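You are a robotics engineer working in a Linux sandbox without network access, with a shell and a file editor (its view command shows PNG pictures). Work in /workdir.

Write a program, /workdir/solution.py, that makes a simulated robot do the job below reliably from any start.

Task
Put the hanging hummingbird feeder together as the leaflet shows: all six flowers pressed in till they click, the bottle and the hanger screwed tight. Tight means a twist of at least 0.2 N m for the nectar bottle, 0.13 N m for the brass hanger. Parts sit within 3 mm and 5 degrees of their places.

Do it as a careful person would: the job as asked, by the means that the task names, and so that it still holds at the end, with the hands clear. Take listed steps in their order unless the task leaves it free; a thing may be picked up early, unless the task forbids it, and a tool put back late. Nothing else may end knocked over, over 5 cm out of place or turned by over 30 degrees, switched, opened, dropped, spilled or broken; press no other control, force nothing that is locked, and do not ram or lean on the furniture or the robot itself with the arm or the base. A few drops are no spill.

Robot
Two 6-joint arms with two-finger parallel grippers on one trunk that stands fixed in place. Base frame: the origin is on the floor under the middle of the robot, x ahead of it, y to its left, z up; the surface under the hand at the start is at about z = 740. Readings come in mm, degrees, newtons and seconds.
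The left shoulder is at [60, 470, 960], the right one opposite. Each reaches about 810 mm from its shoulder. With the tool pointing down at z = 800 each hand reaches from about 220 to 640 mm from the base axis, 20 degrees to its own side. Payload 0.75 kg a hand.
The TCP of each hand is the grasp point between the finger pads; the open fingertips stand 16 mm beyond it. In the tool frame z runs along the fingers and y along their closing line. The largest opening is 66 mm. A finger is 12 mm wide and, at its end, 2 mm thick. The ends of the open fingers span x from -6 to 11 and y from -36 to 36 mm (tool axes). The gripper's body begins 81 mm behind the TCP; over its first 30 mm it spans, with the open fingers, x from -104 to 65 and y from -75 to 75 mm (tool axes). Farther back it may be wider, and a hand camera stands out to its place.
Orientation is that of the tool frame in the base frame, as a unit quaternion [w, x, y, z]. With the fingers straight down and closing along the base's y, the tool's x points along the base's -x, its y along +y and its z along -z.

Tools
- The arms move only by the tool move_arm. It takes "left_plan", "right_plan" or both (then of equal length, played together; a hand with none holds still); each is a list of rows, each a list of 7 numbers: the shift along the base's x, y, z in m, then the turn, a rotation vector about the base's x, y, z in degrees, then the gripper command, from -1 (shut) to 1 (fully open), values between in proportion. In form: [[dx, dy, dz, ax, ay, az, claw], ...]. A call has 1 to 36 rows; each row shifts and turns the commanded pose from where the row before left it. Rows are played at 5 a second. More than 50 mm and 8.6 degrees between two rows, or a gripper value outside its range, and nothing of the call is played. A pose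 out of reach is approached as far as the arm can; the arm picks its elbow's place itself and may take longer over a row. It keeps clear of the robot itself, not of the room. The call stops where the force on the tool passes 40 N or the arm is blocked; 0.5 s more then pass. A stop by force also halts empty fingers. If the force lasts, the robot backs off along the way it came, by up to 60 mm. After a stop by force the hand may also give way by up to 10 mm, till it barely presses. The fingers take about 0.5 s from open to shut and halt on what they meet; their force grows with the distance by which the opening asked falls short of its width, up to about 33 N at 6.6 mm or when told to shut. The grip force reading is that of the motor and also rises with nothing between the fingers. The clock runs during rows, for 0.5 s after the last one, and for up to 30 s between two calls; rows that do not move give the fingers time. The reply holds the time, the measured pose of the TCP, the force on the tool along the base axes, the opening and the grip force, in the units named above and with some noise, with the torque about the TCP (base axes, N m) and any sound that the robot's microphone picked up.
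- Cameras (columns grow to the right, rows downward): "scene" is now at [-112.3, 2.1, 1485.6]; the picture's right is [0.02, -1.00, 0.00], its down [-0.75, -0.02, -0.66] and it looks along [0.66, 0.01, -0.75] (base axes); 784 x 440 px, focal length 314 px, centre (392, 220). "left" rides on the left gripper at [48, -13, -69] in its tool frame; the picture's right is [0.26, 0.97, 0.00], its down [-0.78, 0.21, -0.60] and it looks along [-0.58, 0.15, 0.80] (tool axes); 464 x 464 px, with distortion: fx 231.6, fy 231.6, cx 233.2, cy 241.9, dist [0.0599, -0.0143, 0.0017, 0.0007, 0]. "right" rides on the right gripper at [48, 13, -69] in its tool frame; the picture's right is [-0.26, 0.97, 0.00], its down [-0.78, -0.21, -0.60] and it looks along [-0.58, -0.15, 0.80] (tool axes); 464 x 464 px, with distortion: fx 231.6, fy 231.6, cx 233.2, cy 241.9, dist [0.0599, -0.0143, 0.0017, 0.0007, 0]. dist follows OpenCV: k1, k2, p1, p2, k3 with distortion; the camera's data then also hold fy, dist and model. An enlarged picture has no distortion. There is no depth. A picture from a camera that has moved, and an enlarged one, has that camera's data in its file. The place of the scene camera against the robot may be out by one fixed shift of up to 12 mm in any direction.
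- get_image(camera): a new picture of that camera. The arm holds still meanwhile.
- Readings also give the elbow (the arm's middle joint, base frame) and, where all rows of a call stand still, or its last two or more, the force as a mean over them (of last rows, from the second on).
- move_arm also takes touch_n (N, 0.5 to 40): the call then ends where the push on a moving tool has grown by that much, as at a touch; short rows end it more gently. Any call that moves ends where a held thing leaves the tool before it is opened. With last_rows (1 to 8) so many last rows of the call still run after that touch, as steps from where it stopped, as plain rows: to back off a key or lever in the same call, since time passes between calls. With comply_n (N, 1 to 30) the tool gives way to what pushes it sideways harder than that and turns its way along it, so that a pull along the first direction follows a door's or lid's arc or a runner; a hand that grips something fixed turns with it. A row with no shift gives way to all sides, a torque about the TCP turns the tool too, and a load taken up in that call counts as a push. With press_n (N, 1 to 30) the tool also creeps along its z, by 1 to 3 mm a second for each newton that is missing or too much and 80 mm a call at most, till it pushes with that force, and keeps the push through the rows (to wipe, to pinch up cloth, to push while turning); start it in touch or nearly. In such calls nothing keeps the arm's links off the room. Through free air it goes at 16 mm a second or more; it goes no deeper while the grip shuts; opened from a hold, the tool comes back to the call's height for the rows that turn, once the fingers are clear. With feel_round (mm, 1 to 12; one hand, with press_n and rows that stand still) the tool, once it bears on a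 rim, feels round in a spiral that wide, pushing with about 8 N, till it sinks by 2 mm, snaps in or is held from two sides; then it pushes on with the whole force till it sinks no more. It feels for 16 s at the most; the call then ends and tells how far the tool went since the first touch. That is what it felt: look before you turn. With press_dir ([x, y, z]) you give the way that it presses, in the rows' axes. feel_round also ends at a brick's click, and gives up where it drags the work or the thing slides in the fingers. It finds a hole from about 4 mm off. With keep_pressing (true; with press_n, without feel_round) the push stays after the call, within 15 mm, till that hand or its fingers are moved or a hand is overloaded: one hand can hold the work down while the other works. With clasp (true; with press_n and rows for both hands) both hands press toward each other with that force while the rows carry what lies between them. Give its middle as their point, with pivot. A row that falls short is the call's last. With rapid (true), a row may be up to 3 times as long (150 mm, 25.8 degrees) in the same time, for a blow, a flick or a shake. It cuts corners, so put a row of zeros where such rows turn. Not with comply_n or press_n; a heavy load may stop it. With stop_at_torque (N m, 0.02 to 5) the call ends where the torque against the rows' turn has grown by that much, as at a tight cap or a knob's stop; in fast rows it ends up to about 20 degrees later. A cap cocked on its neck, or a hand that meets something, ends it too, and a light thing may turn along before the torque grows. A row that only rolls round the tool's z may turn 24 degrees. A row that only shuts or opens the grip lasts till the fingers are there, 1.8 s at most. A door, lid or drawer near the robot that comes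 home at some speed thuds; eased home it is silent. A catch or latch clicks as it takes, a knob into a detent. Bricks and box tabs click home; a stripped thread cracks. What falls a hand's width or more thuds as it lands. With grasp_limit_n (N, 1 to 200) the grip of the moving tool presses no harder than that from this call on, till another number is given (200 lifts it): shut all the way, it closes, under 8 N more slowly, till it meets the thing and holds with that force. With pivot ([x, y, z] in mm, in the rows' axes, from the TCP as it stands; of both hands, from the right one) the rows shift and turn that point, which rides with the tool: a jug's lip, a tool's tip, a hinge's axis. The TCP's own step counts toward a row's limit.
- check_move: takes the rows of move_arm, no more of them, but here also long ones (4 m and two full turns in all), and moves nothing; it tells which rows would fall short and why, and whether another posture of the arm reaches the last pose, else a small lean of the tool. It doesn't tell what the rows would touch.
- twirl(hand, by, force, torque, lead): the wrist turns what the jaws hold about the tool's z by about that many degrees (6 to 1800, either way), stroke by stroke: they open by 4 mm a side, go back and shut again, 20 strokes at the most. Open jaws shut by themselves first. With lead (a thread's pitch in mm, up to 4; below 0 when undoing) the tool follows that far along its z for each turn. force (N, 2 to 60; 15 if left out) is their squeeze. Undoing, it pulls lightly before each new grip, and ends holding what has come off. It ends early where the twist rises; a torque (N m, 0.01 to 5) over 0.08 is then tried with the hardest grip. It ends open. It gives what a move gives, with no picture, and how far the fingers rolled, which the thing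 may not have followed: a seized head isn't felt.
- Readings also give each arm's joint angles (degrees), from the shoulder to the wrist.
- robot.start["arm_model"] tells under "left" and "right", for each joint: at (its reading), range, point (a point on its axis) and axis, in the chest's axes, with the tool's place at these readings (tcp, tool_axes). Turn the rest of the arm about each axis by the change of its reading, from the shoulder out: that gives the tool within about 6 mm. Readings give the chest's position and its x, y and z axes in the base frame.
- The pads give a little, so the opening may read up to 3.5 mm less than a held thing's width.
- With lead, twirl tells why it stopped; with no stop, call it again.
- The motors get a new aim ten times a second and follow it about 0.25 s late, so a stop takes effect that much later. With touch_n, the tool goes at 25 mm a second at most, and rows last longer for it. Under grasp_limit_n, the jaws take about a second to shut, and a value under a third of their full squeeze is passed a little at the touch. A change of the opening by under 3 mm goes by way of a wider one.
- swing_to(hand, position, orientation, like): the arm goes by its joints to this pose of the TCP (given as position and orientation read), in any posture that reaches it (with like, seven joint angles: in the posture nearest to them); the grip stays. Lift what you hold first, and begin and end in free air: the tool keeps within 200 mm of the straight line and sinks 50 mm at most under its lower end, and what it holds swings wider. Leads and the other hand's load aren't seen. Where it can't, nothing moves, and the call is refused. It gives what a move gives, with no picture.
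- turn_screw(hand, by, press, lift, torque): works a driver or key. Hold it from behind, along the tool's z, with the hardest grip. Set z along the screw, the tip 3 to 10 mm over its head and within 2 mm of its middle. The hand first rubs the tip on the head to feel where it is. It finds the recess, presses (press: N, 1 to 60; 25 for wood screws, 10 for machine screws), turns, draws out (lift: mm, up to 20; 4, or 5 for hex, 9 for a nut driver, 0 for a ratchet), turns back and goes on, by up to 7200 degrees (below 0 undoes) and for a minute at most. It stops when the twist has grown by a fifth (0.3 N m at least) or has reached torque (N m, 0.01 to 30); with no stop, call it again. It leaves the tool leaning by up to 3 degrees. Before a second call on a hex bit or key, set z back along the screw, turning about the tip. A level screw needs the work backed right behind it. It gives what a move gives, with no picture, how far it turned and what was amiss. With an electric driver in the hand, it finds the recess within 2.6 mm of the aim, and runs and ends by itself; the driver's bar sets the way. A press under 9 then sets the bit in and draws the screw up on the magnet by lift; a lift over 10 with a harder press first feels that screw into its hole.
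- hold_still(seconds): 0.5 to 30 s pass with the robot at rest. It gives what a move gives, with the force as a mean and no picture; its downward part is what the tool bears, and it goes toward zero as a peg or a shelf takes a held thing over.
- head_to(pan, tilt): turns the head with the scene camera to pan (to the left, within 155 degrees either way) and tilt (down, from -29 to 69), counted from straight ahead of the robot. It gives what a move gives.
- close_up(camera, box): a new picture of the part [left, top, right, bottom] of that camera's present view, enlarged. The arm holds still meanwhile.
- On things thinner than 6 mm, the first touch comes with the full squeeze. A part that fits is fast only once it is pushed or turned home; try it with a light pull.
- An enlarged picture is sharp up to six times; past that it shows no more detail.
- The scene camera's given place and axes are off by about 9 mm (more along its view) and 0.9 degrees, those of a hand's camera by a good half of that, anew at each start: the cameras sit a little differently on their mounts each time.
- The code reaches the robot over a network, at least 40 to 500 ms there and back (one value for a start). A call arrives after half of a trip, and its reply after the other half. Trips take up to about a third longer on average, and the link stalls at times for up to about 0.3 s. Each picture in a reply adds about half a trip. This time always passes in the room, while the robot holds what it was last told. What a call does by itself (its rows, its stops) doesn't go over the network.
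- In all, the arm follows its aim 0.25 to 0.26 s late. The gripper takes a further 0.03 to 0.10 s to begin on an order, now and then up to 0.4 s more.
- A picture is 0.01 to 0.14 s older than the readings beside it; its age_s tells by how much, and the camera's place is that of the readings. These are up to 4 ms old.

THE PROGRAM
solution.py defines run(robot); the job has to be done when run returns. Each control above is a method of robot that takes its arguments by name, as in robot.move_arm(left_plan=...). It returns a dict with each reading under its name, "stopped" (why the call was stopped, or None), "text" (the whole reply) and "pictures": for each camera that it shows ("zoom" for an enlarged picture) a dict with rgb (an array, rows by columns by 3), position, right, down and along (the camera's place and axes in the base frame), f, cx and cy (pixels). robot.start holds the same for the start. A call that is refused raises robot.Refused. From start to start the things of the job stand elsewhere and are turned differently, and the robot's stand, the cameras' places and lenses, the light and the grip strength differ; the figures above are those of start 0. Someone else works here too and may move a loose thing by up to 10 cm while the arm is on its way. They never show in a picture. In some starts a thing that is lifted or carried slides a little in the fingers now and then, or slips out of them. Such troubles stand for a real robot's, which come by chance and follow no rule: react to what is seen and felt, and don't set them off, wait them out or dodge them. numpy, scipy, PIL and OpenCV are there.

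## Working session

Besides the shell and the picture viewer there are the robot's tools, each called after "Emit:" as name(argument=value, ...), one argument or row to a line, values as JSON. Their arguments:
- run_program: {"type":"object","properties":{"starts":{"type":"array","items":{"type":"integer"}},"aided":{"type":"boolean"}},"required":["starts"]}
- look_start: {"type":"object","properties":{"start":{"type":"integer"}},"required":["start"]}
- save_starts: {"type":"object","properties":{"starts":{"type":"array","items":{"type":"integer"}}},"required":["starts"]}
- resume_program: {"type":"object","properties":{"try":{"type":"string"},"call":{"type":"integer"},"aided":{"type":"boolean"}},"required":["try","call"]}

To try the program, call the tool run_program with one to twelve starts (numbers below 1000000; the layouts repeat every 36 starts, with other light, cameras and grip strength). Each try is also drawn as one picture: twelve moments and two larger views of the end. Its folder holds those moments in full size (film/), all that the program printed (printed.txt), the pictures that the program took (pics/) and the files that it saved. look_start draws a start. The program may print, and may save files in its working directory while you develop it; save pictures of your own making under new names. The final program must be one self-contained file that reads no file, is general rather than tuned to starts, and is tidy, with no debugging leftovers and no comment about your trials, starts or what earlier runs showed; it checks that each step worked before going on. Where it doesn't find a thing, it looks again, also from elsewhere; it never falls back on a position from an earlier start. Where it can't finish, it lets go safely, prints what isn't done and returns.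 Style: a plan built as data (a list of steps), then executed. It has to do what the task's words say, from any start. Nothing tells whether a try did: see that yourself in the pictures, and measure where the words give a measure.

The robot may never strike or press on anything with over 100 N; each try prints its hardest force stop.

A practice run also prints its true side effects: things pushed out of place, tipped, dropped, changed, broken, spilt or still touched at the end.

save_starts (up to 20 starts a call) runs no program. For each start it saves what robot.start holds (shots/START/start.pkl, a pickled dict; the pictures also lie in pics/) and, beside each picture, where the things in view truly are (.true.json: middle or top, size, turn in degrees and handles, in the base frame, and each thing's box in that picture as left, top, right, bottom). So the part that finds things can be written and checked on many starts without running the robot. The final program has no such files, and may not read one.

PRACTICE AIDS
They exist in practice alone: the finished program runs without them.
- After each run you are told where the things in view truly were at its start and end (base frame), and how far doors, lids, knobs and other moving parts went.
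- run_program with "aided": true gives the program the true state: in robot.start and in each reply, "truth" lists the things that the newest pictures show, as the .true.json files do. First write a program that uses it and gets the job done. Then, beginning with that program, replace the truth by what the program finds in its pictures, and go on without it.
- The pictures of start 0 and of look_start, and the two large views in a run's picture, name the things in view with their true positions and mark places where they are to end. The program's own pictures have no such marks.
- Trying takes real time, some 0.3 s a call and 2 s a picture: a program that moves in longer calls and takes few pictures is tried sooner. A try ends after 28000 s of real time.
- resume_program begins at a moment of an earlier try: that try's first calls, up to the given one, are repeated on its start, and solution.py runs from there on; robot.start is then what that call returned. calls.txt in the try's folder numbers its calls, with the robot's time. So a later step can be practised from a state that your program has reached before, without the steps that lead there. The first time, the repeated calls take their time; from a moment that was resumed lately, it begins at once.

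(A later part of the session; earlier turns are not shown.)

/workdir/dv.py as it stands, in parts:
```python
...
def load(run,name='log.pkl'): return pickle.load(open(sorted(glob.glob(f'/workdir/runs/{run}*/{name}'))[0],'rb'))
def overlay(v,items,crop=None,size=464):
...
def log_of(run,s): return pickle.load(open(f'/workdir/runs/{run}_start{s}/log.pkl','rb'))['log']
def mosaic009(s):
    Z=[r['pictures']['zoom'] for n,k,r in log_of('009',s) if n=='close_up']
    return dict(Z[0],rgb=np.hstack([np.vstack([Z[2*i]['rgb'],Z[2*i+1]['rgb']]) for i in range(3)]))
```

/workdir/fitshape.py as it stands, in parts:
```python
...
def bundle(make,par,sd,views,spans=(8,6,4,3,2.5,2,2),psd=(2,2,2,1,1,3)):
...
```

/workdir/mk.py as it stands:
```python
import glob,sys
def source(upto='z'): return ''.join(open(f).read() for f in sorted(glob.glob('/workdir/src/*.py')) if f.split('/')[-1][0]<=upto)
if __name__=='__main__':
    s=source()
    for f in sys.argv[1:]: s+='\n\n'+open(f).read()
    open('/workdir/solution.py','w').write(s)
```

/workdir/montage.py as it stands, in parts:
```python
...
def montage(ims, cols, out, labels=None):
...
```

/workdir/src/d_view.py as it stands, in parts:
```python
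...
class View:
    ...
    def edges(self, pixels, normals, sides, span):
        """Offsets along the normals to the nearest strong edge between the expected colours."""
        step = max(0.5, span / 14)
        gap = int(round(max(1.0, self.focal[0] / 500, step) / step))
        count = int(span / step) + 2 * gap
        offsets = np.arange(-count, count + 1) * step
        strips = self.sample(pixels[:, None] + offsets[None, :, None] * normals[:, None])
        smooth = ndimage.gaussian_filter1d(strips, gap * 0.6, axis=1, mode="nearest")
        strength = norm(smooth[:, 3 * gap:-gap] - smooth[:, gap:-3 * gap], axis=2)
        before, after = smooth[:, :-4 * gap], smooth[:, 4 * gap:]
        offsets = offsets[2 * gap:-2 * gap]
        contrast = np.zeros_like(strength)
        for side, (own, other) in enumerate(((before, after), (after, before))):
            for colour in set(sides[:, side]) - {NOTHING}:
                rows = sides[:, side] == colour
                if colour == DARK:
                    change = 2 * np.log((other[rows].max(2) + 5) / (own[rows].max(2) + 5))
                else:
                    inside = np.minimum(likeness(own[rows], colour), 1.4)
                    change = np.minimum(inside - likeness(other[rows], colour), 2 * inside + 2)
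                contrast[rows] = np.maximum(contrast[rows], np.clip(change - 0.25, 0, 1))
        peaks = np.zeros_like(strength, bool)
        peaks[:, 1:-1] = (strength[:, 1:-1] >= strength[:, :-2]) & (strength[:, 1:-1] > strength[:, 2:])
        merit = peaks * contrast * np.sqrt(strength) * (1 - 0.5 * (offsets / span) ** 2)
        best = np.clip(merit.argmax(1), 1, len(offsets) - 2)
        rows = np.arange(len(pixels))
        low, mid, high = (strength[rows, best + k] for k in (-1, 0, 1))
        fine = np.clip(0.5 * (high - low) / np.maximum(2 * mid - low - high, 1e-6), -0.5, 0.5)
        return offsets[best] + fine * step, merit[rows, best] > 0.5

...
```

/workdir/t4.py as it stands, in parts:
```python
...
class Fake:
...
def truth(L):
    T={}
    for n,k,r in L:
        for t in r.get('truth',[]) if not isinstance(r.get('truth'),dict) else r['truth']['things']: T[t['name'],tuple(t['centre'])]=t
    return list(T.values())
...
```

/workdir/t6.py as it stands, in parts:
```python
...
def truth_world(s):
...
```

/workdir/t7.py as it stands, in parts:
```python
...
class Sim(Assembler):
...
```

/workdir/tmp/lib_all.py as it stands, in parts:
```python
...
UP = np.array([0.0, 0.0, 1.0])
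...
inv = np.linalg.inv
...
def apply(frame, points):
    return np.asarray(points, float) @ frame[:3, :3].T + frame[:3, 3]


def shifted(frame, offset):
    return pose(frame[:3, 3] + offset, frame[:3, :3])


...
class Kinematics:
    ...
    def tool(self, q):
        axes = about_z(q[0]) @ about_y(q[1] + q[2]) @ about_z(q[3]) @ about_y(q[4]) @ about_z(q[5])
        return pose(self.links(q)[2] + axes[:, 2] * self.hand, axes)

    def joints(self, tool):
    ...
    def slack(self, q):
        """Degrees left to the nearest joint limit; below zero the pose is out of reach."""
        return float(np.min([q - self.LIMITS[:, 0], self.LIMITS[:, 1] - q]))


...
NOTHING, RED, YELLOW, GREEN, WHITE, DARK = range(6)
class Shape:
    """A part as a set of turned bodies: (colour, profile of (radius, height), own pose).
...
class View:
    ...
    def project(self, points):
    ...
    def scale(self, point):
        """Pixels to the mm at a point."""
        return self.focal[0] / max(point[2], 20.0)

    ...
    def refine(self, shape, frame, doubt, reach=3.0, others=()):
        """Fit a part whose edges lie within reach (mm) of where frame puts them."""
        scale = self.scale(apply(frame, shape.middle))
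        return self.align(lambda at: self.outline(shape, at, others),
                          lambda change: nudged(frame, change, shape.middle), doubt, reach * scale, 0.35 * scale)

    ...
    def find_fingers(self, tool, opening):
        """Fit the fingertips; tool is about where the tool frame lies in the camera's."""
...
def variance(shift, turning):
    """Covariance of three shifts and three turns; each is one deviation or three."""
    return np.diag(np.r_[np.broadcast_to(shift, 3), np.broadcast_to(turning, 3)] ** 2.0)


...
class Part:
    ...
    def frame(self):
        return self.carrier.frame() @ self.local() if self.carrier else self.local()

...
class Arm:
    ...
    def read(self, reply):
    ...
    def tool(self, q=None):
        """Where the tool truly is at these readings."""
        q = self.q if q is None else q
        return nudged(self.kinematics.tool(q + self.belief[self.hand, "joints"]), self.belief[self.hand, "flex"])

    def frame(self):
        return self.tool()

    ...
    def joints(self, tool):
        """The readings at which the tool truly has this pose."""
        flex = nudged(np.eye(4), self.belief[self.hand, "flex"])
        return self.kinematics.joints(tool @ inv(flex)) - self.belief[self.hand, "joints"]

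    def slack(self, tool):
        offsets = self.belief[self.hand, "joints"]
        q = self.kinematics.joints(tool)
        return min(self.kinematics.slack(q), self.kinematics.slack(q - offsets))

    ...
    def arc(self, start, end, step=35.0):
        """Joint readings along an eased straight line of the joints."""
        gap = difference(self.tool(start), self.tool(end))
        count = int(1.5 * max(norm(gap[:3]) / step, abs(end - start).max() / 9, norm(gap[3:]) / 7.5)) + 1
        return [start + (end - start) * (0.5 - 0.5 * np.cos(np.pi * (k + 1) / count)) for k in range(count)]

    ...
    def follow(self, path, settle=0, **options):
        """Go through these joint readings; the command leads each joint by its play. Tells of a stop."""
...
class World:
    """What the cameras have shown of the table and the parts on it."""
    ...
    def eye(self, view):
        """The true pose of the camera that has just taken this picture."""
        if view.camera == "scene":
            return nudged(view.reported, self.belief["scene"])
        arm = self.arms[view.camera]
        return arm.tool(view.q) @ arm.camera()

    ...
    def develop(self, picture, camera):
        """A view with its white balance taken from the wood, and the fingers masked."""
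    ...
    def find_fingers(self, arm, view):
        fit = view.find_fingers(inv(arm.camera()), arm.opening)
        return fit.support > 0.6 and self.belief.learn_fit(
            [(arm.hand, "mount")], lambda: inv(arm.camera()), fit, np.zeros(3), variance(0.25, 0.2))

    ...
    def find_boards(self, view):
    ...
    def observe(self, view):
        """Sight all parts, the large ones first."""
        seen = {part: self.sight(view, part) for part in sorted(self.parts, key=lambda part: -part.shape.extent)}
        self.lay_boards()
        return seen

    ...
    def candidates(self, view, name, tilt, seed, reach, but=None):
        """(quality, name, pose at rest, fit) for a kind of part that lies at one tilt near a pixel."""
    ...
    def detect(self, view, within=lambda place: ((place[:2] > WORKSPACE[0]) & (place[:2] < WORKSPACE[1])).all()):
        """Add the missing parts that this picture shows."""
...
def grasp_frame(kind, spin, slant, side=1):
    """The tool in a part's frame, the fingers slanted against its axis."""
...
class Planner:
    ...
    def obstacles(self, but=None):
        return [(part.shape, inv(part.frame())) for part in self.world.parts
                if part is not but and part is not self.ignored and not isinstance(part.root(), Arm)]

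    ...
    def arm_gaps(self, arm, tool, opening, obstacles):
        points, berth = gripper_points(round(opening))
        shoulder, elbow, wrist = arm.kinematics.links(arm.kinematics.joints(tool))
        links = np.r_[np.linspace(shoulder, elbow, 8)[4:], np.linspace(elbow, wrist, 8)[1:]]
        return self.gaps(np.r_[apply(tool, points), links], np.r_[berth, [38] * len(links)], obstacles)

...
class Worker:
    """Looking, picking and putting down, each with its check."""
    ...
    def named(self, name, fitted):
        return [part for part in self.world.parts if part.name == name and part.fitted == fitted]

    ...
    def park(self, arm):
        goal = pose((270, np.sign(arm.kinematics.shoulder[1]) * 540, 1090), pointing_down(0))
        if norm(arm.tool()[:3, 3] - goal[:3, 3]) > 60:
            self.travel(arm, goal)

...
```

```bash
cd /workdir && cat dv.py | head -40; sed -i 's|self.focal\[0\] / 500|self.focal[0] / 1300|' src/d_view.py && python3 -c "import dv" && time python3 t4.py 0 1 5 7 8 11 12 2>&1 | cut -c1-420
```

```text
import mk,pickle,glob,os,sys
from montage import montage
open('/workdir/tmp/lib_all.py','w').write(mk.source())
sys.path.insert(0,'/workdir/tmp')
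from lib_all import *
np.set_printoptions(precision=2,suppress=True,linewidth=200)
def load(run,name='log.pkl'): return pickle.load(open(sorted(glob.glob(f'/workdir/runs/{run}*/{name}'))[0],'rb'))
def overlay(v,items,crop=None,size=464):
    im=np.clip(v.rgb,0,255).astype(np.uint8)[:,:,::-1].copy(); o=np.zeros(2); k=1
    if crop is not None:
        uv=v.project(apply(crop[1],crop[0].hull)); c=(uv.min(0)+uv.max(0))/2; r=max((uv.max(0)-uv.min(0)).max()*.65,10); o=c-r; k=size/(2*r)
        im=cv2.warpAffine(im,np.array([[k,0,-o[0]*k],[0,k,-o[1]*k]]),(size,size),flags=cv2.INTER_CUBIC)
    for sh,fr in items:
        P,n,s=v.outline(sh,fr)
        for u in (v.project(apply(fr,P))-o)*k: cv2.circle(im,tuple(np.round(u*16).astype(int)),14,(255,0,0),-1,cv2.LINE_AA,4)
    return im
def log_of(run,s): return pickle.load(open(f'/workdir/runs/{run}_start{s}/log.pkl','rb'))['log']
def mosaic009(s):
    Z=[r['pictures']['zoom'] for n,k,r in log_of('009',s) if n=='close_up']
    return dict(Z[0],rgb=np.hstack([np.vstack([Z[2*i]['rgb'],Z[2*i+1]['rgb']]) for i in range(3)]))
0 [1.36 1.25 1.14] [([485.0, 403.0, 749.0], 25), ([479.0, -120.0, 749.0], -1)] 6 t 0.8 29.8 []
cov 0.98*0.94 bot 0.94*0.89 bas 0.96*0.81 rin 0.92*0.82 moa 0.78*0.91 flo 1.00*0.93 flo 1.00*0.92 flo 1.00*0.91 flo 0.98*0.93 flo 0.94*0.91 flo 0.93*0.92 han 1.00*0.66
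l 1 R...........  l 1 .BBCMHFF....  l 1 R.B.........  r 1 ............  r 1 rBBC.HFF.F..  r 1 .B..mH.F.FF.  
 cov [5,-4,0] 7/7 | bot [4,-4,-1] 0/0 | bas [8,-4,0] 0/0 | rin [8,-3,-1] 0/0 | moa [3,-5,0] 0/0 | flo [6,-4,0] 0/0 | flo [5,-4,0] 0/0 | flo [5,-4,0] 0/0 | flo [5,-5,0] 0/0 | flo [4,-5,0] 0/0 | flo [5,-4,0] 0/0 | han [6,-6,0] 0/0 2.6
[[-11.9, -2.6, -6.1, -0.7, -0.1, 0.4], [-1.2, 0.7, -0.8, 1.6, -1.4, 0.1], [1.3, 0.6, -0.9, -4.6, -0.0, 4.6]]
1 [1.11 1.11 0.99] [([452.0, 557.0, 749.0], 9), ([476.0, 6.0, 749.0], 1)] 6 t 0.7 16.6 []
cov 0.98*0.92 bot 0.93*0.90 rin 0.95*0.86 bas 0.88*0.72 moa 0.84*0.94 flo 0.97*0.94 flo 0.98*0.92 flo 1.00*0.90 flo 0.98*0.89 flo 1.00*0.87 flo 0.96*0.89 han 0.99*0.81
l 1 R.B.........  l 1 .B.CM.FFF..F  l 1 R.B........F  r 1 ....M....F..  r 1 R.BCmHFF.FFF  r 1 ....M..F.FF.  
 cov [0,1,-1] 8/8 | bot [-4,2,0] 0/0 | rin [-2,1,-1] 1/0 | bas [-1,1,0] 0/0 | moa [1,2,-2] 8/0 | flo [0,2,0] 0/0 | flo [0,2,0] 0/0 | flo [1,3,1] 2/0 | flo [1,2,0] 0/0 | flo [0,2,0] 0/0 | flo [0,1,0] 0/0 | han [-1,0,0] 0/0 3.4
[[3.9, 11.0, -15.5, -0.2, 0.1, 0.5], [1.7, -0.6, 1.1, -3.7, -0.2, -2.3], [-0.2, 0.2, -0.3, 0.1, 0.3, -1.6]]
5 [1.22 1.18 1.07] [([426.0, 646.0, 749.0], 2), ([442.0, 54.0, 749.0], 0)] 6 t 0.7 12.0 []
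bot 0.95*0.91 rin 0.93*0.86 cov 0.74*0.90 bas 0.73*0.65 moa 0.79*0.92 flo 1.00*0.92 flo 1.00*0.91 flo 1.00*0.90 flo 1.00*0.90 flo 0.98*0.90 flo 0.96*0.91 han 1.00*0.76
l 1 R.B.........  l 1 ...CMH..FFFF  l 1 ..B.....F.FF  r 1 ............  r 1 R.BCm..F.FF.  r 1 .....H.F.F..  
 bot [-1,0,0] 0/0 | rin [2,3,-1] 0/0 | cov [1,0,-1] 1/0 | bas [2,2,0] 0/0 | moa [1,1,0] 0/0 | flo [0,1,0] 0/0 | flo [1,0,0] 0/0 | flo [1,0,0] 0/0 | flo [1,0,0] 0/0 | flo [1,1,0] 0/0 | flo [1,1,0] 0/0 | han [2,0,-1] 2/0 3.1
[[8.2, 9.8, -4.9, -0.7, -0.5, 0.2], [-0.8, 0.1, 0.0, 2.7, -0.6, 0.5], [-0.3, -0.1, 0.4, 0.9, -0.2, 1.4]]
7 [1.23 1.24 1.22] [([404.0, 488.0, 749.0], 10), ([428.0, -51.0, 749.0], 0)] 6 t 0.7 25.2 []
bot 0.97*0.89 cov 0.86*0.93 rin 0.94*0.85 bas 0.88*0.73 moa 0.86*0.92 flo 1.00*0.91 flo 1.00*0.90 flo 1.00*0.90 flo 0.98*0.91 flo 0.90*0.91 han 1.00*0.71 flo 0.98*0.80
l 1 R...........  l 1 .BBCmH.F..FF  l 0 R.B.M.......  r 1 ............  r 1 r.BCmHF.FFF.  r 1 ...C.H..FF..  
 bot [-6,2,0] 0/0 | cov [-2,2,0] 0/0 | rin [-2,2,1] 0/0 | bas [-2,2,0] 0/0 | moa [-5,1,0] 0/0 | flo [-2,2,0] 0/0 | flo [-2,2,0] 0/0 | flo [-3,2,0] 0/0 | flo [-3,3,0] 0/0 | flo [-2,2,0] 0/0 | han [-3,1,0] 0/0 | flo [-4,3,1] 45/47 3.0
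[[-0.1, 17.1, -8.2, 0.1, -0.1, 0.2], [-0.3, 0.1, -0.1, 1.3, 0.6, -1.4], [0.1, 0.2, -0.1, -0.2, 0.6, -1.8]]
8 [1.19 1.14 1.08] [([552.0, 351.0, 749.0], -1), ([497.0, -200.0, 749.0], -1)] 6 t 0.7 27.8 []
rin 0.79*0.77 cov 0.68*0.88 bot 0.68*0.84 bas 0.62*0.78 moa 0.96*0.95 flo 1.00*0.92 flo 1.00*0.92 flo 1.00*0.91 flo 1.00*0.91 flo 1.00*0.90 flo 0.98*0.90 han 0.97*0.54
l 1 R...........  l 1 RBBCMHF.....  l 1 R.B.........  r 1 ...CM..FFFF.  r 1 RBBC.HF.....  r 1 .B.CMH..F...  
 rin [2,-2,-1] 0/0 | cov [-3,-4,-2] 2/0 | bot [-2,-5,-2] 1/0 | bas [0,-2,0] 0/0 | moa [-2,-5,0] 4/0 | flo [-1,-2,0] 0/0 | flo [-5,-4,0] 0/0 | flo [-4,-5,0] 0/0 | flo [-5,-5,0] 0/0 | flo [-4,-3,0] 0/0 | flo [1,-2,0] 1/0 | han [-2,-3,0] 0/0 3.1
[[17.4, 6.2, 10.2, -0.9, -0.5, 0.3], [-0.4, -0.7, 1.2, 0.5, -1.9, 0.3], [-1.0, -0.3, 0.2, 1.3, 1.7, 0.4]]
11 [1.22 1.13 0.96] [([485.0, 484.0, 749.0], -2), ([418.0, -61.0, 749.0], -1)] 6 t 0.6 23.3 []
cov 0.93*0.93 bot 0.92*0.89 rin 0.94*0.84 bas 0.80*0.65 moa 0.75*0.94 flo 1.00*0.94 flo 1.00*0.94 flo 1.00*0.93 flo 1.00*0.93 flo 1.00*0.93 flo 1.00*0.91 han 0.98*0.70
l 1 R...........  l 1 .BBCmHFF..F.  l 1 R...MH......  r 1 ............  r 1 RBBCmH.FF.F.  r 1 .B.....FF.F.  
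 cov [4,1,-1] 1/0 | bot [2,1,0] 0/0 | rin [2,2,0] 0/0 | bas [3,3,0] 0/0 | moa [4,2,0] 0/0 | flo [5,2,-2] 2/0 | flo [4,1,0] 0/0 | flo [5,1,0] 0/0 | flo [3,0,0] 0/0 | flo [4,0,1] 0/0 | flo [6,2,0] 0/0 | han [4,1,1] 109/111 3.6
[[-13.4, -4.1, 0.3, -0.5, 0.3, -0.3], [0.1, -0.4, 0.7, -0.4, -0.8, 1.4], [-0.1, -0.7, 1.0, 0.6, -1.6, 3.2]]
12 [1.06 1.13 1.06] [([440.0, 557.0, 749.0], -6), ([394.0, 50.0, 749.0], -3)] 6 t 0.7 23.0 []
cov 0.99*0.95 bas 0.66*0.59 bot 0.67*0.61 rin 0.94*0.88 moa 0.68*0.96 flo 1.00*0.93 flo 1.00*0.93 flo 1.00*0.92 flo 0.97*0.91 flo 0.98*0.90 flo 1.00*0.86 han 0.92*0.78
l 1 RBB.........  l 1 .B.CMH..F..F  l 1 RBbC......F.  r 1 ............  r 1 rBBCMHFFF.FF  r 1 ....m.F.....  
 cov [-5,-2,-1] 0/0 | bas [-6,-2,0] 0/0 | bot [-7,-6,-1] 91/90 | rin [-6,-3,-2] 1/0 | moa [-8,0,0] 0/0 | flo [-6,-1,0] 0/0 | flo [-6,0,0] 0/0 | flo [-6,-2,0] 0/0 | flo [-5,0,0] 0/0 | flo [-8,-1,0] 0/0 | flo [-6,-1,0] 44/47 | han [-5,-1,0] 0/0 3.3
[[7.7, 2.6, -5.1, 0.1, -0.8, 0.7], [0.7, -0.5, 1.1, -2.3, 0.4, 0.1], [1.6, 0.3, 0.2, -4.2, 1.0, -0.4]]
real	3m6.499s
user	3m24.470s
sys	0m0.431s
```

```bash
cd /workdir && cat > t16.py <<'EOF'
from t4 import *
ims=[]
for s in map(int,sys.argv[1:]):
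    L=log_of('009',s); T=truth(L); W=World(Fake(L))
    v=W.develop(mosaic009(s),'scene'); W.find_boards(v); W.detect(v)
    pickle.dump(None,open('/dev/null','wb'))
    m=[p for p in W.parts if p.name=='moat'][0]
    it=(m.shape,inv(W.eye(v))@m.frame()); ims.append(overlay(v,[it],it,240))
    for n,k,r in L:
        if n=='move_arm':
            for a in W.arms.values(): a.read(r)
        if n=='get_image' and k['camera']!='scene':
            a=W.arms[k['camera']]; u=W.develop(r['pictures'][a.hand],a.hand); f=W.find_fingers(a,u)
            x=W.observe(u)[m]
            if x is False:
                it=(m.shape,inv(W.eye(u))@m.frame()); ims.append(overlay(u,[it],it,240))
                fit=u.refine(m.shape,it[1],variance(3,2),3); print(s,a.hand,'support',round(fit.support,2),fit.seen,'scale',u.scale(it[1][:3,3]))
montage(ims,4,'tmp/m.png')
EOF
python3 t16.py 1 7 11
```

```text
1 right support 0.72 28 scale 0.8708123757796311
7 left support 0.62 24 scale 0.6784915746630307
7 right support 0.6 24 scale 0.5049736184287227
11 left support 0.61 19 scale 0.7331797304655525
11 right support 0.76 28 scale 0.5712667955125194
```

View /workdir/tmp/m.png

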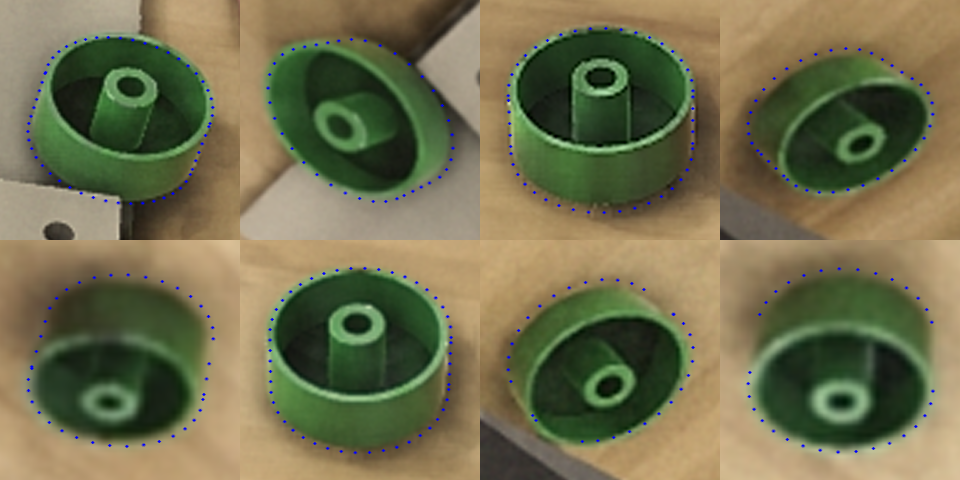

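```bash
cd /workdir && python3 - <<'EOF'
import json,glob
f=sorted(glob.glob('shots/*/pics/*scene*.true.json'))[0]
d=json.load(open(f)); d=d['things'] if isinstance(d,dict) else d
for t in d:
    if 'flower' not in t['name']: print({k:v for k,v in t.items() if k!='box'})
EOF
cat fitshape.py | head -60; ls runs | tail -8; ls runs/024_start10 | grep -v look | head -40; grep -n -A12 '^pick moat' runs/024_start10/trace.txt | cut -c1-150 | head -30
```

```text
{'name': 'feeder basin', 'centre': [573.0, 163.0, 764.0], 'size': [134.0, 134.0, 48.0], 'yaw': 83.0, 'tilt': 0, 'foot_top_z': [740.0, 788.0]}
{'name': 'perch ring', 'centre': [468.0, 419.0, 763.0], 'size': [184.0, 184.0, 9.0], 'yaw': -66.0, 'tilt': 0, 'foot_top_z': [759.0, 768.0]}
{'name': 'feeder cover', 'centre': [384.0, 26.0, 757.0], 'size': [126.0, 126.0, 18.0], 'yaw': 88.0, 'tilt': 7, 'foot_top_z': [740.0, 774.0]}
{'name': 'ant moat', 'centre': [673.0, -162.0, 753.0], 'size': [52.0, 52.0, 26.0], 'yaw': 109.0, 'tilt': 0, 'foot_top_z': [740.0, 766.0]}
{'name': 'nectar bottle', 'centre': [511.0, -120.0, 830.0], 'size': [58.0, 58.0, 162.0], 'yaw': -3.0, 'tilt': 0, 'foot_top_z': [749.0, 911.0]}
{'name': 'brass hanger', 'centre': [675.0, -80.0, 761.0], 'size': [26.0, 26.0, 41.0], 'yaw': -23.0, 'tilt': 0, 'foot_top_z': [740.0, 781.0]}
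{'name': 'right feeder parts board', 'centre': [460.0, -105.0, 752.0], 'size': [240.0, 260.0, 25.0], 'yaw': -90.0, 'tilt': 0, 'foot_top_z': [740.0, 765.0]}
from dv import *
def visible(v,sh,fr,others=()):
    eye=inv(fr)[:3,3]; sp=6/v.scale(apply(fr,sh.middle)); P,T=sh.contour(eye,sp)
    uv=v.project(apply(fr,P)); n=v.normals(fr,P,T)
    d=np.max([v.cast([(sh,fr),*others],uv+s*n)[1] for s in(-.2,.2)],axis=0)
    return sp,P,uv,n,(norm(P-eye,axis=1)<d+.7)&v.shows(uv,5)
def edges(v,uv,n,span):
    o=np.arange(-span-2,span+2.01,.25); S=v.sample(uv[:,None]+o[None,:,None]*n[:,None])
    S=S+v.sample(uv[:,None]+o[None,:,None]*n[:,None]+1.5*(n@[[0,1],[-1,0]])[:,None])+v.sample(uv[:,None]+o[None,:,None]*n[:,None]-1.5*(n@[[0,1],[-1,0]])[:,None])
    g=norm(ndimage.gaussian_filter1d(S/3,3,axis=1,order=1),axis=2)*4
    pk=np.zeros_like(g,bool); pk[:,1:-1]=(g[:,1:-1]>=g[:,:-2])&(g[:,1:-1]>g[:,2:]); pk[:,abs(o)>span]=0
    m=pk*np.sqrt(g)*(1-.6*(o/span)**2); b=m.argmax(1); G=g[np.arange(len(b)),b]
    return o[b],np.clip((G-1.5)/6,0,1)*(m.max(1)>0)
def bundle(make,par,sd,views,spans=(8,6,4,3,2.5,2,2),psd=(2,2,2,1,1,3)):
    names=list(par); x0=np.array([par[k] for k in names],float); x=x0.copy(); sd=np.array([sd.get(k,2.) for k in names]); N=len(x); V=len(views); ch=np.zeros((V,6))
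    mk_=lambda x:make(**dict(zip(names,x)))
    for span in spans:
        sh=mk_(x); shs=[mk_(x+1e-4*e) for e in np.eye(N)]; J=[];Y=[];Wt=[]
        for i,(v,f0,others) in enumerate(views):
            fr=nudged(f0,ch[i],sh.middle); sp,P,uv,n,ok=visible(v,sh,fr,others)
            if ok.sum()<5: continue
            o,w=edges(v,uv[ok],n[ok],span); j=np.zeros((ok.sum(),N+6*V))
            for k,s2 in enumerate(shs):
                P2=s2.contour(inv(fr)[:3,3],sp)[0]
                if len(P2)==len(P): j[:,k]=((v.project(apply(fr,P2))-uv)*n).sum(1)[ok]/1e-4
            for k,e in enumerate(np.eye(6)): j[:,N+6*i+k]=((v.project(apply(nudged(f0,ch[i]+1e-3*e,sh.middle),P))-uv)*n).sum(1)[ok]/1e-3
            J.append(j);Y.append(o);Wt.append(w)
        J,Y,Wt=np.vstack(J),np.concatenate(Y),np.concatenate(Wt); pr=1/np.r_[sd,np.tile(psd,V)]**2; cur=np.r_[x-x0,ch.ravel()]; st=0*cur; s=span/3
        for _ in range(6):
            w=Wt/(1+((J@st-Y)/s)**2)**2/s**2*.2; H=(J.T*w)@J+np.diag(pr); st=np.linalg.solve(H,(J.T*w)@Y-pr*cur)
        x+=st[:N]; ch+=st[N:].reshape(V,6)
    e=np.sqrt(np.diag(inv(H)))[:N]; print(' '.join(f'{k}={a:.2f}±{b:.2f}' for k,a,b in zip(names,x,e)))
    sh=mk_(x); ims=[]
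    for i,(v,f0,others) in enumerate(views):
        fr=nudged(f0,ch[i],sh.middle); sp,P,uv,n,ok=visible(v,sh,fr,others); im=np.clip(v.rgb,0,255).astype(np.uint8)[:,:,::-1].copy()
        for u in uv[ok]: cv2.circle(im,tuple(np.round(u*16).astype(int)),9,(255,0,0),-1,cv2.LINE_AA,4)
        ims.append(im)
    return ims,ch
def shots(name,run='012_start5'):
    out=[]
    for n,z,fr,rep,g in pickle.load(open(f'runs/{run}/shots.pkl','rb')):
        if n==name: v=View(z,'left',g); out.append((v,inv(v.reported)@rep@fr,()))
    return out
def state(path):
    import lib_all,types
    class U(pickle.Unpickler):
        def persistent_load(s,i):
            if i=='robot': return None
            a,b=i.split(':'); return KINDS[b] if a=='kind' else KINDS[b].shape if a=='shape' else getattr(lib_all,b)
    return U(open(path,'rb')).load()
def hand_views(W,L,idx,frame,base=0):
    out=[]
    for i in idx:
        n,k,r=L[i-base]; a=W.arms[k['camera']]; a.opening=[x[2][a.hand+'_opening'] for x in L[:i-base] if a.hand+'_opening' in x[2]][-1]
        v=W.develop(r['pictures'][a.hand],a.hand); out.append((v,inv(W.eye(v))@frame,()))
    return out
def snap(path):
    import lib_all,gzip
    class U(pickle.Unpickler):
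        def persistent_load(s,i):
022_start0
023_start10
023_start15
023_start5
024_start1
024_start10
024_start15
024_start5
calls.txt
film
film.png
pics
printed.txt
snap125.gz
snap143.gz
snap156.gz
snap159.gz
snap162.gz
snap167.gz
snap182.gz
snap198.gz
snap211.gz
snap214.gz
snap263.gz
snap268.gz
snap299.gz
snap303.gz
snap468.gz
snap491.gz
snap527.gz
snap601.gz
snap61.gz
snap617.gz
snap72.gz
solution.py
state0.pkl
state106.pkl
state130.pkl
state167.pkl
state198.pkl
state224.pkl
state23.pkl
state310.pkl
state420.pkl
state445.pkl
state49.pkl
state84.pkl
trace.txt
600:pick moat left spin 0 slant 0 cost 15 @420 cpu 146
601-    #421 move_ l rows 25  tcp [393.3,29.2,831.0] F [-4.0,5.0,1.0] T -0.01 open 66.0 
602-  look#422 l MOA
603-       moa [1.7,-1.3,-2.1] tilt 2.9/0
604-    #423 move_ l rows 5  tcp [396.1,25.9,798.0] F [-0.0,-1.0,1.0] T 0.02 open 66.0 
605-    #424 move_ l rows 3  tcp [397.2,26.0,796.5] F [-1.0,2.0,1.0] T 0.03 open 66.0 
606-  look#425 l MOA
607-       moa [1.5,-1.3,-2.0] tilt 2.5/0
608-    #426 move_ l rows 2  tcp [397.4,25.9,796.3] F [-2.0,2.0,1.0] T -0.00 open 66.0 
609-    #427 move_ l rows 3  tcp [399.6,22.7,786.0] F [-3.0,5.0,2.0] T 0.05 open 66.0 
610-    #428 move_ l rows 3  tcp [399.3,23.7,786.1] F [-2.0,2.0,1.0] T 0.01 open 66.0 
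611-    #429 move_ l rows 4  tcp [399.1,22.1,770.1] F [-2.0,3.0,1.0] T -0.04 open 66.0 
612-    #430 move_ l rows 2  tcp [399.1,21.9,770.0] F [-0.0,1.0,4.0] T 0.00 open 50.5 
```

```bash
cd /workdir && cat > t17.py <<'EOF'
from t4 import *
from fitshape import bundle
views=[]
for s in (0,5,7,8,11,12):
    L=log_of('009',s); T=truth(L); W=World(Fake(L))
    v=W.develop(mosaic009(s),'scene'); W.find_boards(v)
    t=[t for t in T if 'moat' in t['name']][0]
    c=v.project(apply(inv(W.eye(v)),np.array(t['centre'],float)))
    q=max(W.candidates(v,'moat',0,c,25),key=lambda c:c[0]); views.append((v,q[3].frame,()))
def make(rb,hr,ri,rp,hp,rr): return Shape((GREEN,[(4.5,0),(rb,0),(rr,hr),(ri,hr),(ri-(rr-rb),3.2),(rp,3.2),(rp,hp),(4.5,hp),(4.5,0)]))
ims,ch=bundle(make,dict(rb=25,hr=22,ri=24,rp=8,hp=26,rr=26),dict(rr=.01,hp=2),views,spans=(5,4,3,2.5,2,2),psd=(3,3,8,1,1,3))
print(ch.round(1))
out=[]
for (v,f,_),im in zip(views,ims):
    c=v.project(apply(f,UP*13)).astype(int); out.append(cv2.resize(im[c[1]-50:c[1]+50,c[0]-50:c[0]+50],(320,320),interpolation=cv2.INTER_CUBIC))
montage(out,3,'tmp/m.png')
EOF
python3 t17.py
```

```text
rb=26.26±0.16 hr=22.15±0.33 ri=23.97±0.13 rp=8.19±0.12 hp=26.02±0.35 rr=26.00±0.01
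[[ 0.2  0.4  1.5 -0.1 -0.2  0. ]
 [-1.9 -0.9  1.7 -0.1 -0.6  0. ]
 [ 0.1 -0.2 -1.  -0.1  0.  -0. ]
 [ 0.1  0.9  0.5 -0.2 -0.   0. ]
 [-0.4  0.9  0.1  0.2 -0.4  0. ]
 [ 0.6 -0.2 -2.4 -0.6  0.4  0. ]]
```

View /workdir/tmp/m.png

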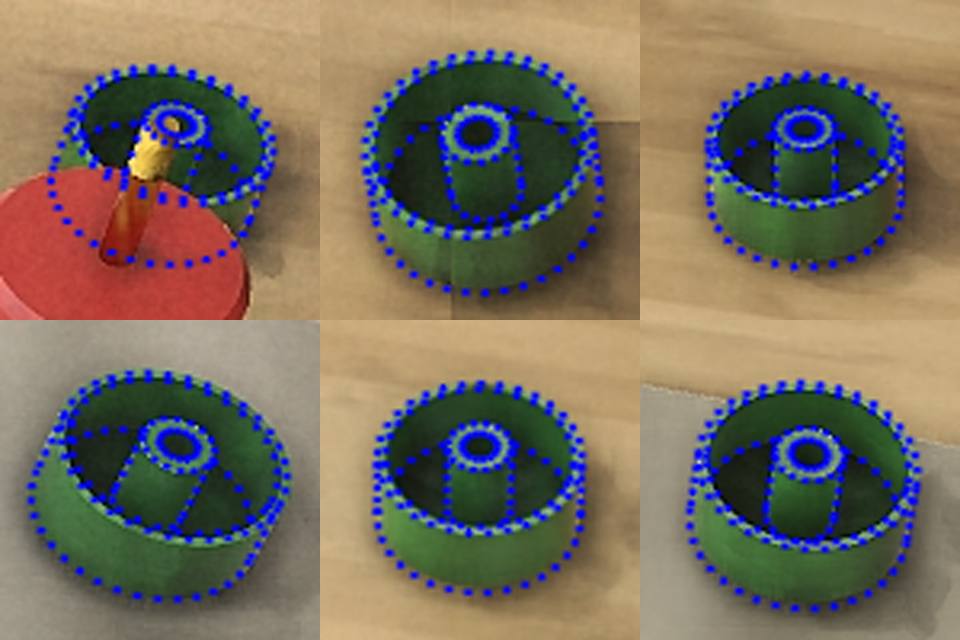

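```bash
cd /workdir && cat t7.py t9.py && python3 t7.py 0 2>&1 | cut -c1-200
```

```text
# plan-level simulation: parts are teleported
from t6 import *
class Sim(Assembler):
    def __init__(s,W): s.world=W; s.planner=Planner(W); s.arms=list(W.arms.values()); s.o=[]
    def carry_out(s,m):
        g=m.grasp; p=m.part; s.g=g
        if m.stop is None: s.o.append(f'{p.name[:3]}:{g.arm.hand[0]}{g.slant:.0f}({m.cost:.0f})'); p.put(g.arm.tool()@inv(g.frame),variance(1,1),g.arm)
        else:
            s.o.append(f'{p.name[:3].upper()}:{g.arm.hand[0]}{g.slant:.0f}({g.cost:.0f})>{norm(m.stop[:2,3]-s.planner.fitter.kinematics.shoulder[:2]):.0f}'+(f'/{tilt_of(m.stop):.0f}' if tilt_of(m.stop)>1 else '')); s.set_down(p,m.stop)
    def set_down(s,p,f): p.put(s.world.lowered(p.shape,pose(f[:3,3],swing(f[:3,2],UP)@f[:3,:3])),variance(1,1))
    def fit(s,st):
        s.planner.site=s.base(st).frame()[:3,3]
        if st.onto=='basin' and not st.thread: s.clear_site()
        p=s.fetch(st.part,s.goal(st)); p.put(s.base(st).frame()@st.seat,variance(1,1),s.base(st)); p.fitted=True
    slip_on=click_in=screw_on=fit
if __name__=='__main__':
  for s in map(int,sys.argv[1:]):
    W=truth_world(s); W.boards=[]; S=Sim(W); t0=time.time(); b=S.named('basin',False)[0].middle()[:2].round()
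    try:
        for st in PLAN: getattr(S,st.action)(st)
    except Trouble as e: S.o.append('!!! '+str(e))
    print(s,b,S.planner.fitter.hand[0],S.planner.site[:2].round(),*S.o,f'{time.time()-t0:.0f}s',flush=True)
from t7 import *
for s,name in ((0,'hanger'),(10,'flower'),(12,'bottle'),(8,'cover')):
    W=truth_world(s); W.boards=[]; S=Sim(W); P=S.planner
    try:
        for st in PLAN: getattr(S,st.action)(st)
    except Trouble as e: pass
    p=S.named(name,False)[0]; G=P.grasps(p)
    print(s,name,p.middle().round(),tilt_of(p.frame()),p.frame()[:3,2],[(g.arm.hand[0],round(g.slant),round(g.cost)) for g in G])
    print('  ',[(q.name[:3],q.middle()[:2].round().tolist()) for q in W.parts if q.carrier is None],[(b.top[:3,3].round().tolist()) for b in W.slabs[:3]])
    if not G:
        for a in W.arms.values():
            for lean in (0,24,34,39,44,49,-34,-39,-44,-49):
                o=[]
                for spin in range(0,360,6):
                    t=p.frame()@grasp_frame(p.kind,spin,lean)
                    if a.slack(t)>-3: g=P.arm_gaps(a,t,p.kind.width+7,P.obstacles()); o.append((min(g.min(),a.slack(t)-2),a.slack(t),a.slack(shifted(t,25*UP)),g.argmin(),g.min()))
                if o: print('   ',a.hand,lean,np.round(max(o),1))
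0 [573. 163.] l [469. 194.] bas:l12(17) rin:l0(3) cov:l0(18) flo:l0(5) flo:l-24(52) FLO:r-34(18)>474 flo:l0(4) FLO:r12(6)>464 flo:l0(5) FLO:r0(1)>516 flo:l0(7) FLO:r0(1)>516 flo:l0(5) BOT:r0(6)>484 bo
```

```bash
cd /workdir && cat t6.py | head -30; sed -i "s/for s,name in ((0,'hanger'),(10,'flower'),(12,'bottle'),(8,'cover')):/for s,name in ((0,'hanger'),):/; s/for lean in (0,24,34,39,44,49,-34,-39,-44,-49)/for lean in (34,44,49,54,60,70,-44,-49)/" t9.py && python3 t9.py 2>&1 | cut -c1-400; python3 t7.py 0 | cut -c190-
```

```text
from t4 import *
import json
def truth_world(s):
    r=pickle.load(open(f'shots/{s}/start.pkl','rb')); T={}
    for c in('scene','left','right'):
        for t in json.load(open(f'shots/{s}/pics/000_{c}.true.json'))['things']: T[t['name'],tuple(t['centre'])]=t
    class R: start=r
    W=World(R); W.room[:]=np.minimum(MAP[...,0]-225,720-MAP[...,0])
    for t in T.values():
        n=[k for k in KINDS if k in t['name'].split()]
        if n:
            ax=about_z(t['yaw'])@turn((t['tilt'],0,0)); W.parts.append(Part(n[0],W.belief,pose(t['centre']-ax@KINDS[n[0]].shape.middle,ax),variance(1,1)))
            if t['tilt']>15: W.parts[-1].anchored=W.lowered(KINDS[n[0]].shape,W.parts[-1].anchored)
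        if 'right feeder' in t['name']: f=pose((*t['centre'][:2],740),about_z(t['yaw']+90)); W.slabs+=[Slab(f@pose(a),h) for a,h in [BOARD,*BLOCKS]]; W.holes=[Slab(f@pose((x,y,9)),(0,0),r) for (x,y,_),r in zip(BLOCK_HOLES,[8]*6+[17])]
    ring=[p for p in W.parts if p.name=='ring'][0]; f=pose((*ring.middle()[:2],740),ring.frame()[:3,:3]@about_z(90)); W.slabs+=[Slab(f@pose(a),h) for a,h in [BOARD,*BARS]]
    for p in W.parts:
        if tilt_of(p.frame())>15: p.anchored=W.lowered(p.shape,p.anchored)
    return W
if __name__=='__main__':
  for s in map(int,sys.argv[1:]):
    W=truth_world(s); P=Planner(W); t0=time.time(); basin=[p for p in W.parts if p.name=='basin'][0]; P.choose_site(basin); o=[]
    print(s,basin.middle()[:2].round(),'->',P.site.round(),P.fitter.hand,W.missing(),end=' ')
    for p in W.parts:
        z,sl=dict(basin=(0,50),ring=(8.5,25),cover=(28.5,25),flower=(150,25),bottle=(35,1),moat=(161,35),hanger=(187,1))[p.name]
        G=P.grasps(p,W.arms.values()); c,g=P.direct(p,G,Goal(pose(P.site+UP*z),slant=sl))
        if g: o.append(f'{p.name[:3]}:{g.arm.hand[0]}{g.slant:.0f}({c:.0f})')
        else:
            c,g,f=P.relay(p,G); o.append(f'{p.name[:3]}:'+(f'{g.arm.hand[0].upper()}{g.slant:.0f}({c:.0f})>{norm(f[:2,3]-P.fitter.kinematics.shoulder[:2]):.0f}/{tilt_of(f):.0f}' if g else f'NONE{len(G)}'))
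    print(*o,f'{time.time()-t0:.0f}s')
0 hanger [675. -80. 761.] 0.0 [0. 0. 1.] []
   [('bas', [469.0, 194.0]), ('han', [675.0, -80.0])] [[460.0, -105.0, 749.0], [402.0, -180.0, 761.0], [537.0, -43.0, 765.0]]
    right 49 [-4.2 -2.2  1.1  0.  -1.3]
    right 54 [-8.2 -1.7 -0.4  3.  -8.2]
    right 60 [-15.7  -2.1   0.2   3.  -15.7]
    right -49 [-24.4  -2.4   0.9   3.  -24.4]
0(6)>484 bot:l0(12) MOA:r-34(34)>450 moa:l0(1) !!! the hanger is out of reach 49s
```

View /workdir/start0/pics/000_scene.png

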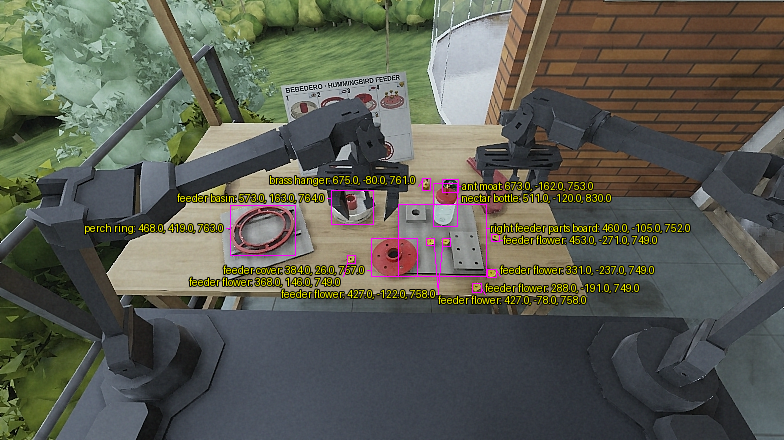

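```bash
cd /workdir && cat > t18.py <<'EOF'
from t7 import *
W=truth_world(0); W.boards=[]; S=Sim(W); P=S.planner
r=pickle.load(open('shots/0/start.pkl','rb')); print(r['arm_model']['right']['range'])
p=S.named('hanger',False)[0]; W.parts[:]=[p]
a=W.arms['right']; k=a.kinematics; print(k.shoulder,k.upper,k.fore,k.hand,k.kink)
for lean in (39,44,49,54,60,70):
  for up in (0,4,10,20):
    o=[]
    for spin in range(0,360,6):
        t=p.frame()@shifted(grasp_frame(p.kind,spin,lean),UP*up)
        g=P.arm_gaps(a,t,p.kind.width+7,P.obstacles()); o.append((a.slack(t),spin,g.argmin(),g.min(),*k.joints(t)))
    print(lean,up,np.round(max(o),1))
EOF
python3 t18.py; python3 - <<'EOF'
import json,glob,numpy as np
for s in range(20):
    T={}
    for c in('scene','left','right'):
        for t in json.load(open(f'/workdir/shots/{s}/pics/000_{c}.true.json'))['things']: T[t['name'],tuple(t['centre'])]=t
    o=sorted((round(min(np.hypot(t['centre'][0]-60,t['centre'][1]-y) for y in(470,-470))),t['name'].split()[-1][:3],t['tilt']) for t in T.values())
    print(s,o[-2:],end='; ')
EOF
```

```text
[[-175.0, 175.0], [-104.0, 70.0], [0.0, 0.0], [2.0, 178.0], [-175.0, 175.0], [-105.0, 126.0], [-175.0, 175.0]]
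[  59.9 -469.9  959.9] 305.8621421490407 299.97084858365815 199.7093387901527 11.230720927802656
39 0 [-8.8 54.   0.  -0.9 32.7 74.8 28.6 -1.7 37.6  2.7]
39 4 [-8.2 54.   0.   3.1 32.7 74.2 29.  -1.7 37.8  2.7]
39 10 [-7.4 54.   9.   3.5 32.7 73.4 29.5 -1.7 38.1  2.6]
39 20 [-6.1 54.   9.   5.1 32.7 72.1 30.2 -1.7 38.7  2.6]
44 0 [-4.3 54.   0.  -1.1 32.7 70.3 40.2 -2.8 25.5  3.7]
44 4 [-3.8 54.   0.   2.9 32.7 69.8 40.5 -2.7 25.7  3.7]
44 10 [-3.  54.   9.   3.5 32.7 69.  40.9 -2.7 26.1  3.7]
44 20 [-1.8 54.   9.   4.9 32.7 67.8 41.5 -2.6 26.8  3.6]
49 0 [-2.2 54.   0.  -1.3 32.7 68.2 47.5 -5.  15.4  5.9]
49 4 [-1.7 54.   0.   2.7 32.7 67.7 47.8 -4.9 15.6  5.9]
49 10 [-0.9 54.   9.   3.5 32.7 66.9 48.2 -4.8 16.   5.7]
49 20 [ 0.4 54.   9.   4.8 32.7 65.6 48.8 -4.6 16.7  5.5]
54 0 [ -1.7  48.    3.   -8.2  34.6  67.7  51.7 -48.   10.4  53.2]
54 4 [ -1.4  48.    3.   -4.2  34.6  67.1  52.  -47.1  10.6  52.3]
54 10 [ -0.8  66.    3.    1.8  29.2  66.8  51.4  52.8  14.  -60.2]
54 20 [  0.6  66.    9.    4.6  29.2  65.4  52.1  50.8  14.4 -58.1]
60 0 [  -2.1   66.     3.   -15.7   28.9   68.1   54.9  100.3   12.4 -107.6]
60 4 [  -1.5   66.     3.   -15.3   28.9   67.5   55.3   99.3   12.3 -106.7]
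60 10 [  -0.6   66.     3.    -9.3   28.9   66.6   55.8   97.8   12.3 -105.1]
60 20 [  0.3  42.    3.    0.7  36.7  65.7  55.5 -90.1  15.2  99.1]
70 0 [  -3.3   60.     3.   -30.5   30.7   69.3   60.   162.4   20.1 -165.6]
70 4 [  -2.6   60.     3.   -26.5   30.7   68.6   60.5  162.3   19.9 -165.5]
70 10 [  -1.7   60.     3.   -20.5   30.7   67.7   61.1  162.1   19.6 -165.2]
70 20 [  -0.2   60.     3.   -17.    30.7   66.2   62.1  161.6   19.1 -164.7]
0 [(686, 'moa', 0), (728, 'han', 0)]; 1 [(667, 'flo', 0), (736, 'bot', 0)]; 2 [(656, 'moa', 0), (672, 'flo', 0)]; 3 [(687, 'moa', 0), (750, 'lea', 0)]; Traceback (most recent call last):
  File "<stdin>", line 6, in <module>
  File "<stdin>", line 6, in <genexpr>
KeyError: 'tilt'
```

```bash
cd /workdir && cat > exp/lim.py <<'EOF'
def run(robot):
    w=Worker(robot); w.park(w.arms[0]); a=w.arms[1]
    a.follow(a.arc(a.q,np.array([30,55,40,0,20,0.])),settle=2); print(a.q.round(1))
    for q1 in (62,64,66,67,68,69,70,72):
        s=a.follow([np.array([30,q1,40,0,20,0.])],settle=2); print(q1,a.q.round(1),a.tool()[:3,3].round(),s,[l for l in a.reply['text'].split('\n') if not l.startswith(('left','right','chest','head','time','truth'))])
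    a.follow(a.arc(a.q,np.array([30,55,40,0,20,0.])),settle=2); print(a.q.round(1))
    for q4 in (12,8,4,0,-5,-12):
        s=a.follow([np.array([30,55,40,0,q4,0.])],settle=2); print(q4,a.reply['right_joint angles'],s)
EOF
python3 mk.py exp/lim.py
```

```text
(no output)
```

Emit:
run_program(
  starts=[0],
  aided=true,
)

```text
start 0: the program ran to its end; ended at 31 s after 17 calls; force stops 0; side effects: none; picture: runs/025_start0/film.png
truly, at the start (base frame, mm): feeder basin middle [573.0, 163.0, 764.0], turned 83.0 degrees; perch ring middle [468.0, 419.0, 763.0], turned -66.0 degrees; feeder cover middle [384.0, 26.0, 757.0], turned 88.0 degrees; ant moat middle [673.0, -162.0, 753.0], turned 109.0 degrees; feeder flower middle [368.0, 146.0, 749.0], turned 33.0 degrees; feeder flower middle [331.0, -237.0, 749.0], turned -9.0 degrees; feeder flower middle [427.0, -122.0, 758.0], turned -4.0 degrees; feeder flower middle [288.0, -191.0, 749.0], turned -166.0 degrees; feeder flower middle [427.0, -78.0, 758.0], turned 158.0 degrees; feeder flower middle [453.0, -271.0, 749.0], turned -78.0 degrees; nectar bottle middle [511.0, -120.0, 830.0], turned -3.0 degrees; brass hanger middle [675.0, -80.0, 761.0], turned -23.0 degrees; right feeder parts board middle [460.0, -105.0, 752.0], turned -90.0 degrees
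truly, at the end (base frame, mm): feeder basin middle [573.0, 163.0, 764.0], turned 83.0 degrees; perch ring middle [468.0, 419.0, 763.0], turned -66.0 degrees; feeder cover middle [384.0, 26.0, 757.0], turned 88.0 degrees; ant moat middle [673.0, -162.0, 753.0], turned 109.0 degrees; feeder flower middle [368.0, 146.0, 749.0], turned 33.0 degrees; feeder flower middle [331.0, -237.0, 749.0], turned -9.0 degrees; feeder flower middle [427.0, -122.0, 758.0], turned -4.0 degrees; feeder flower middle [288.0, -191.0, 749.0], turned -166.0 degrees; feeder flower middle [427.0, -78.0, 758.0], turned 158.0 degrees; feeder flower middle [453.0, -271.0, 749.0], turned -78.0 degrees; nectar bottle middle [511.0, -120.0, 830.0], turned -3.0 degrees; brass hanger middle [675.0, -80.0, 761.0], turned -23.0 degrees; feeder leaflet middle [867.0, 184.0, 873.0], turned -75.0 degrees; red sock middle [695.0, -303.0, 748.0], its own corners (two of the hem, then the upper outer ends) [[553.0, -271.0, 752.0], [689.0, -369.0, 748.0], [846.0, -291.0, 751.0], [818.0, -243.0, 756.0]], the middle of its top edge [666.0, -299.0, 746.0], 100% lying open; red sock middle [694.0, -299.0, 742.0], its own corners (two of the hem, then the upper outer ends) [[552.0, -267.0, 744.0], [689.0, -366.0, 742.0], [847.0, -288.0, 743.0], [817.0, -236.0, 745.0]], the middle of its top edge [666.0, -295.0, 741.0], 100% lying open; left feeder parts board middle [468.0, 419.0, 749.0], turned -66.0 degrees
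[29.8 55.9 40.9  2.4 19.7 -2.6]
62 [30.  61.1 41.1 -0.7 19.3  0.9] [714. -93. 885.] None []
64 [30.  63.5 41.2  1.3 19.2 -1.3] [710. -93. 852.] None []
66 [30.  65.4 41.1 -0.5 19.7  0.5] [706. -97. 827.] None []
67 [30.1 67.1 40.   0.8 20.2 -0.6] [704. -96. 812.] None []
68 [30.  68.  40.  -0.7 19.6  0.3] [705. -99. 802.] None []
69 [29.9 68.4 41.2  0.4 19.6 -0.3] [ 700. -101.  788.] None []
70 [30.  70.2 39.5 -0.4 20.2  0.6] [ 700. -102.  776.] None []
72 [30.  70.4 41.4  0.  19.1  0. ] [ 694. -104.  762.] None []
[30.  58.9 33.7 -0.7 23.2  0.3]
12 [30.0, 55.8, 0.0, 38.5, 1.2, 12.8, -0.8] None
8 [30.0, 55.2, 0.0, 39.7, -2.0, 8.1, 1.9] None
4 [30.1, 55.0, 0.0, 39.9, -1.3, 4.1, 1.4] None
0 [30.0, 54.9, 0.0, 40.0, -1.3, 0.0, 1.2] None
-5 [29.8, 55.0, 0.0, 39.9, -1.4, -5.5, 1.5] None
-12 [29.9, 55.1, 0.0, 39.7, -3.1, -12.1, 2.6] None
```

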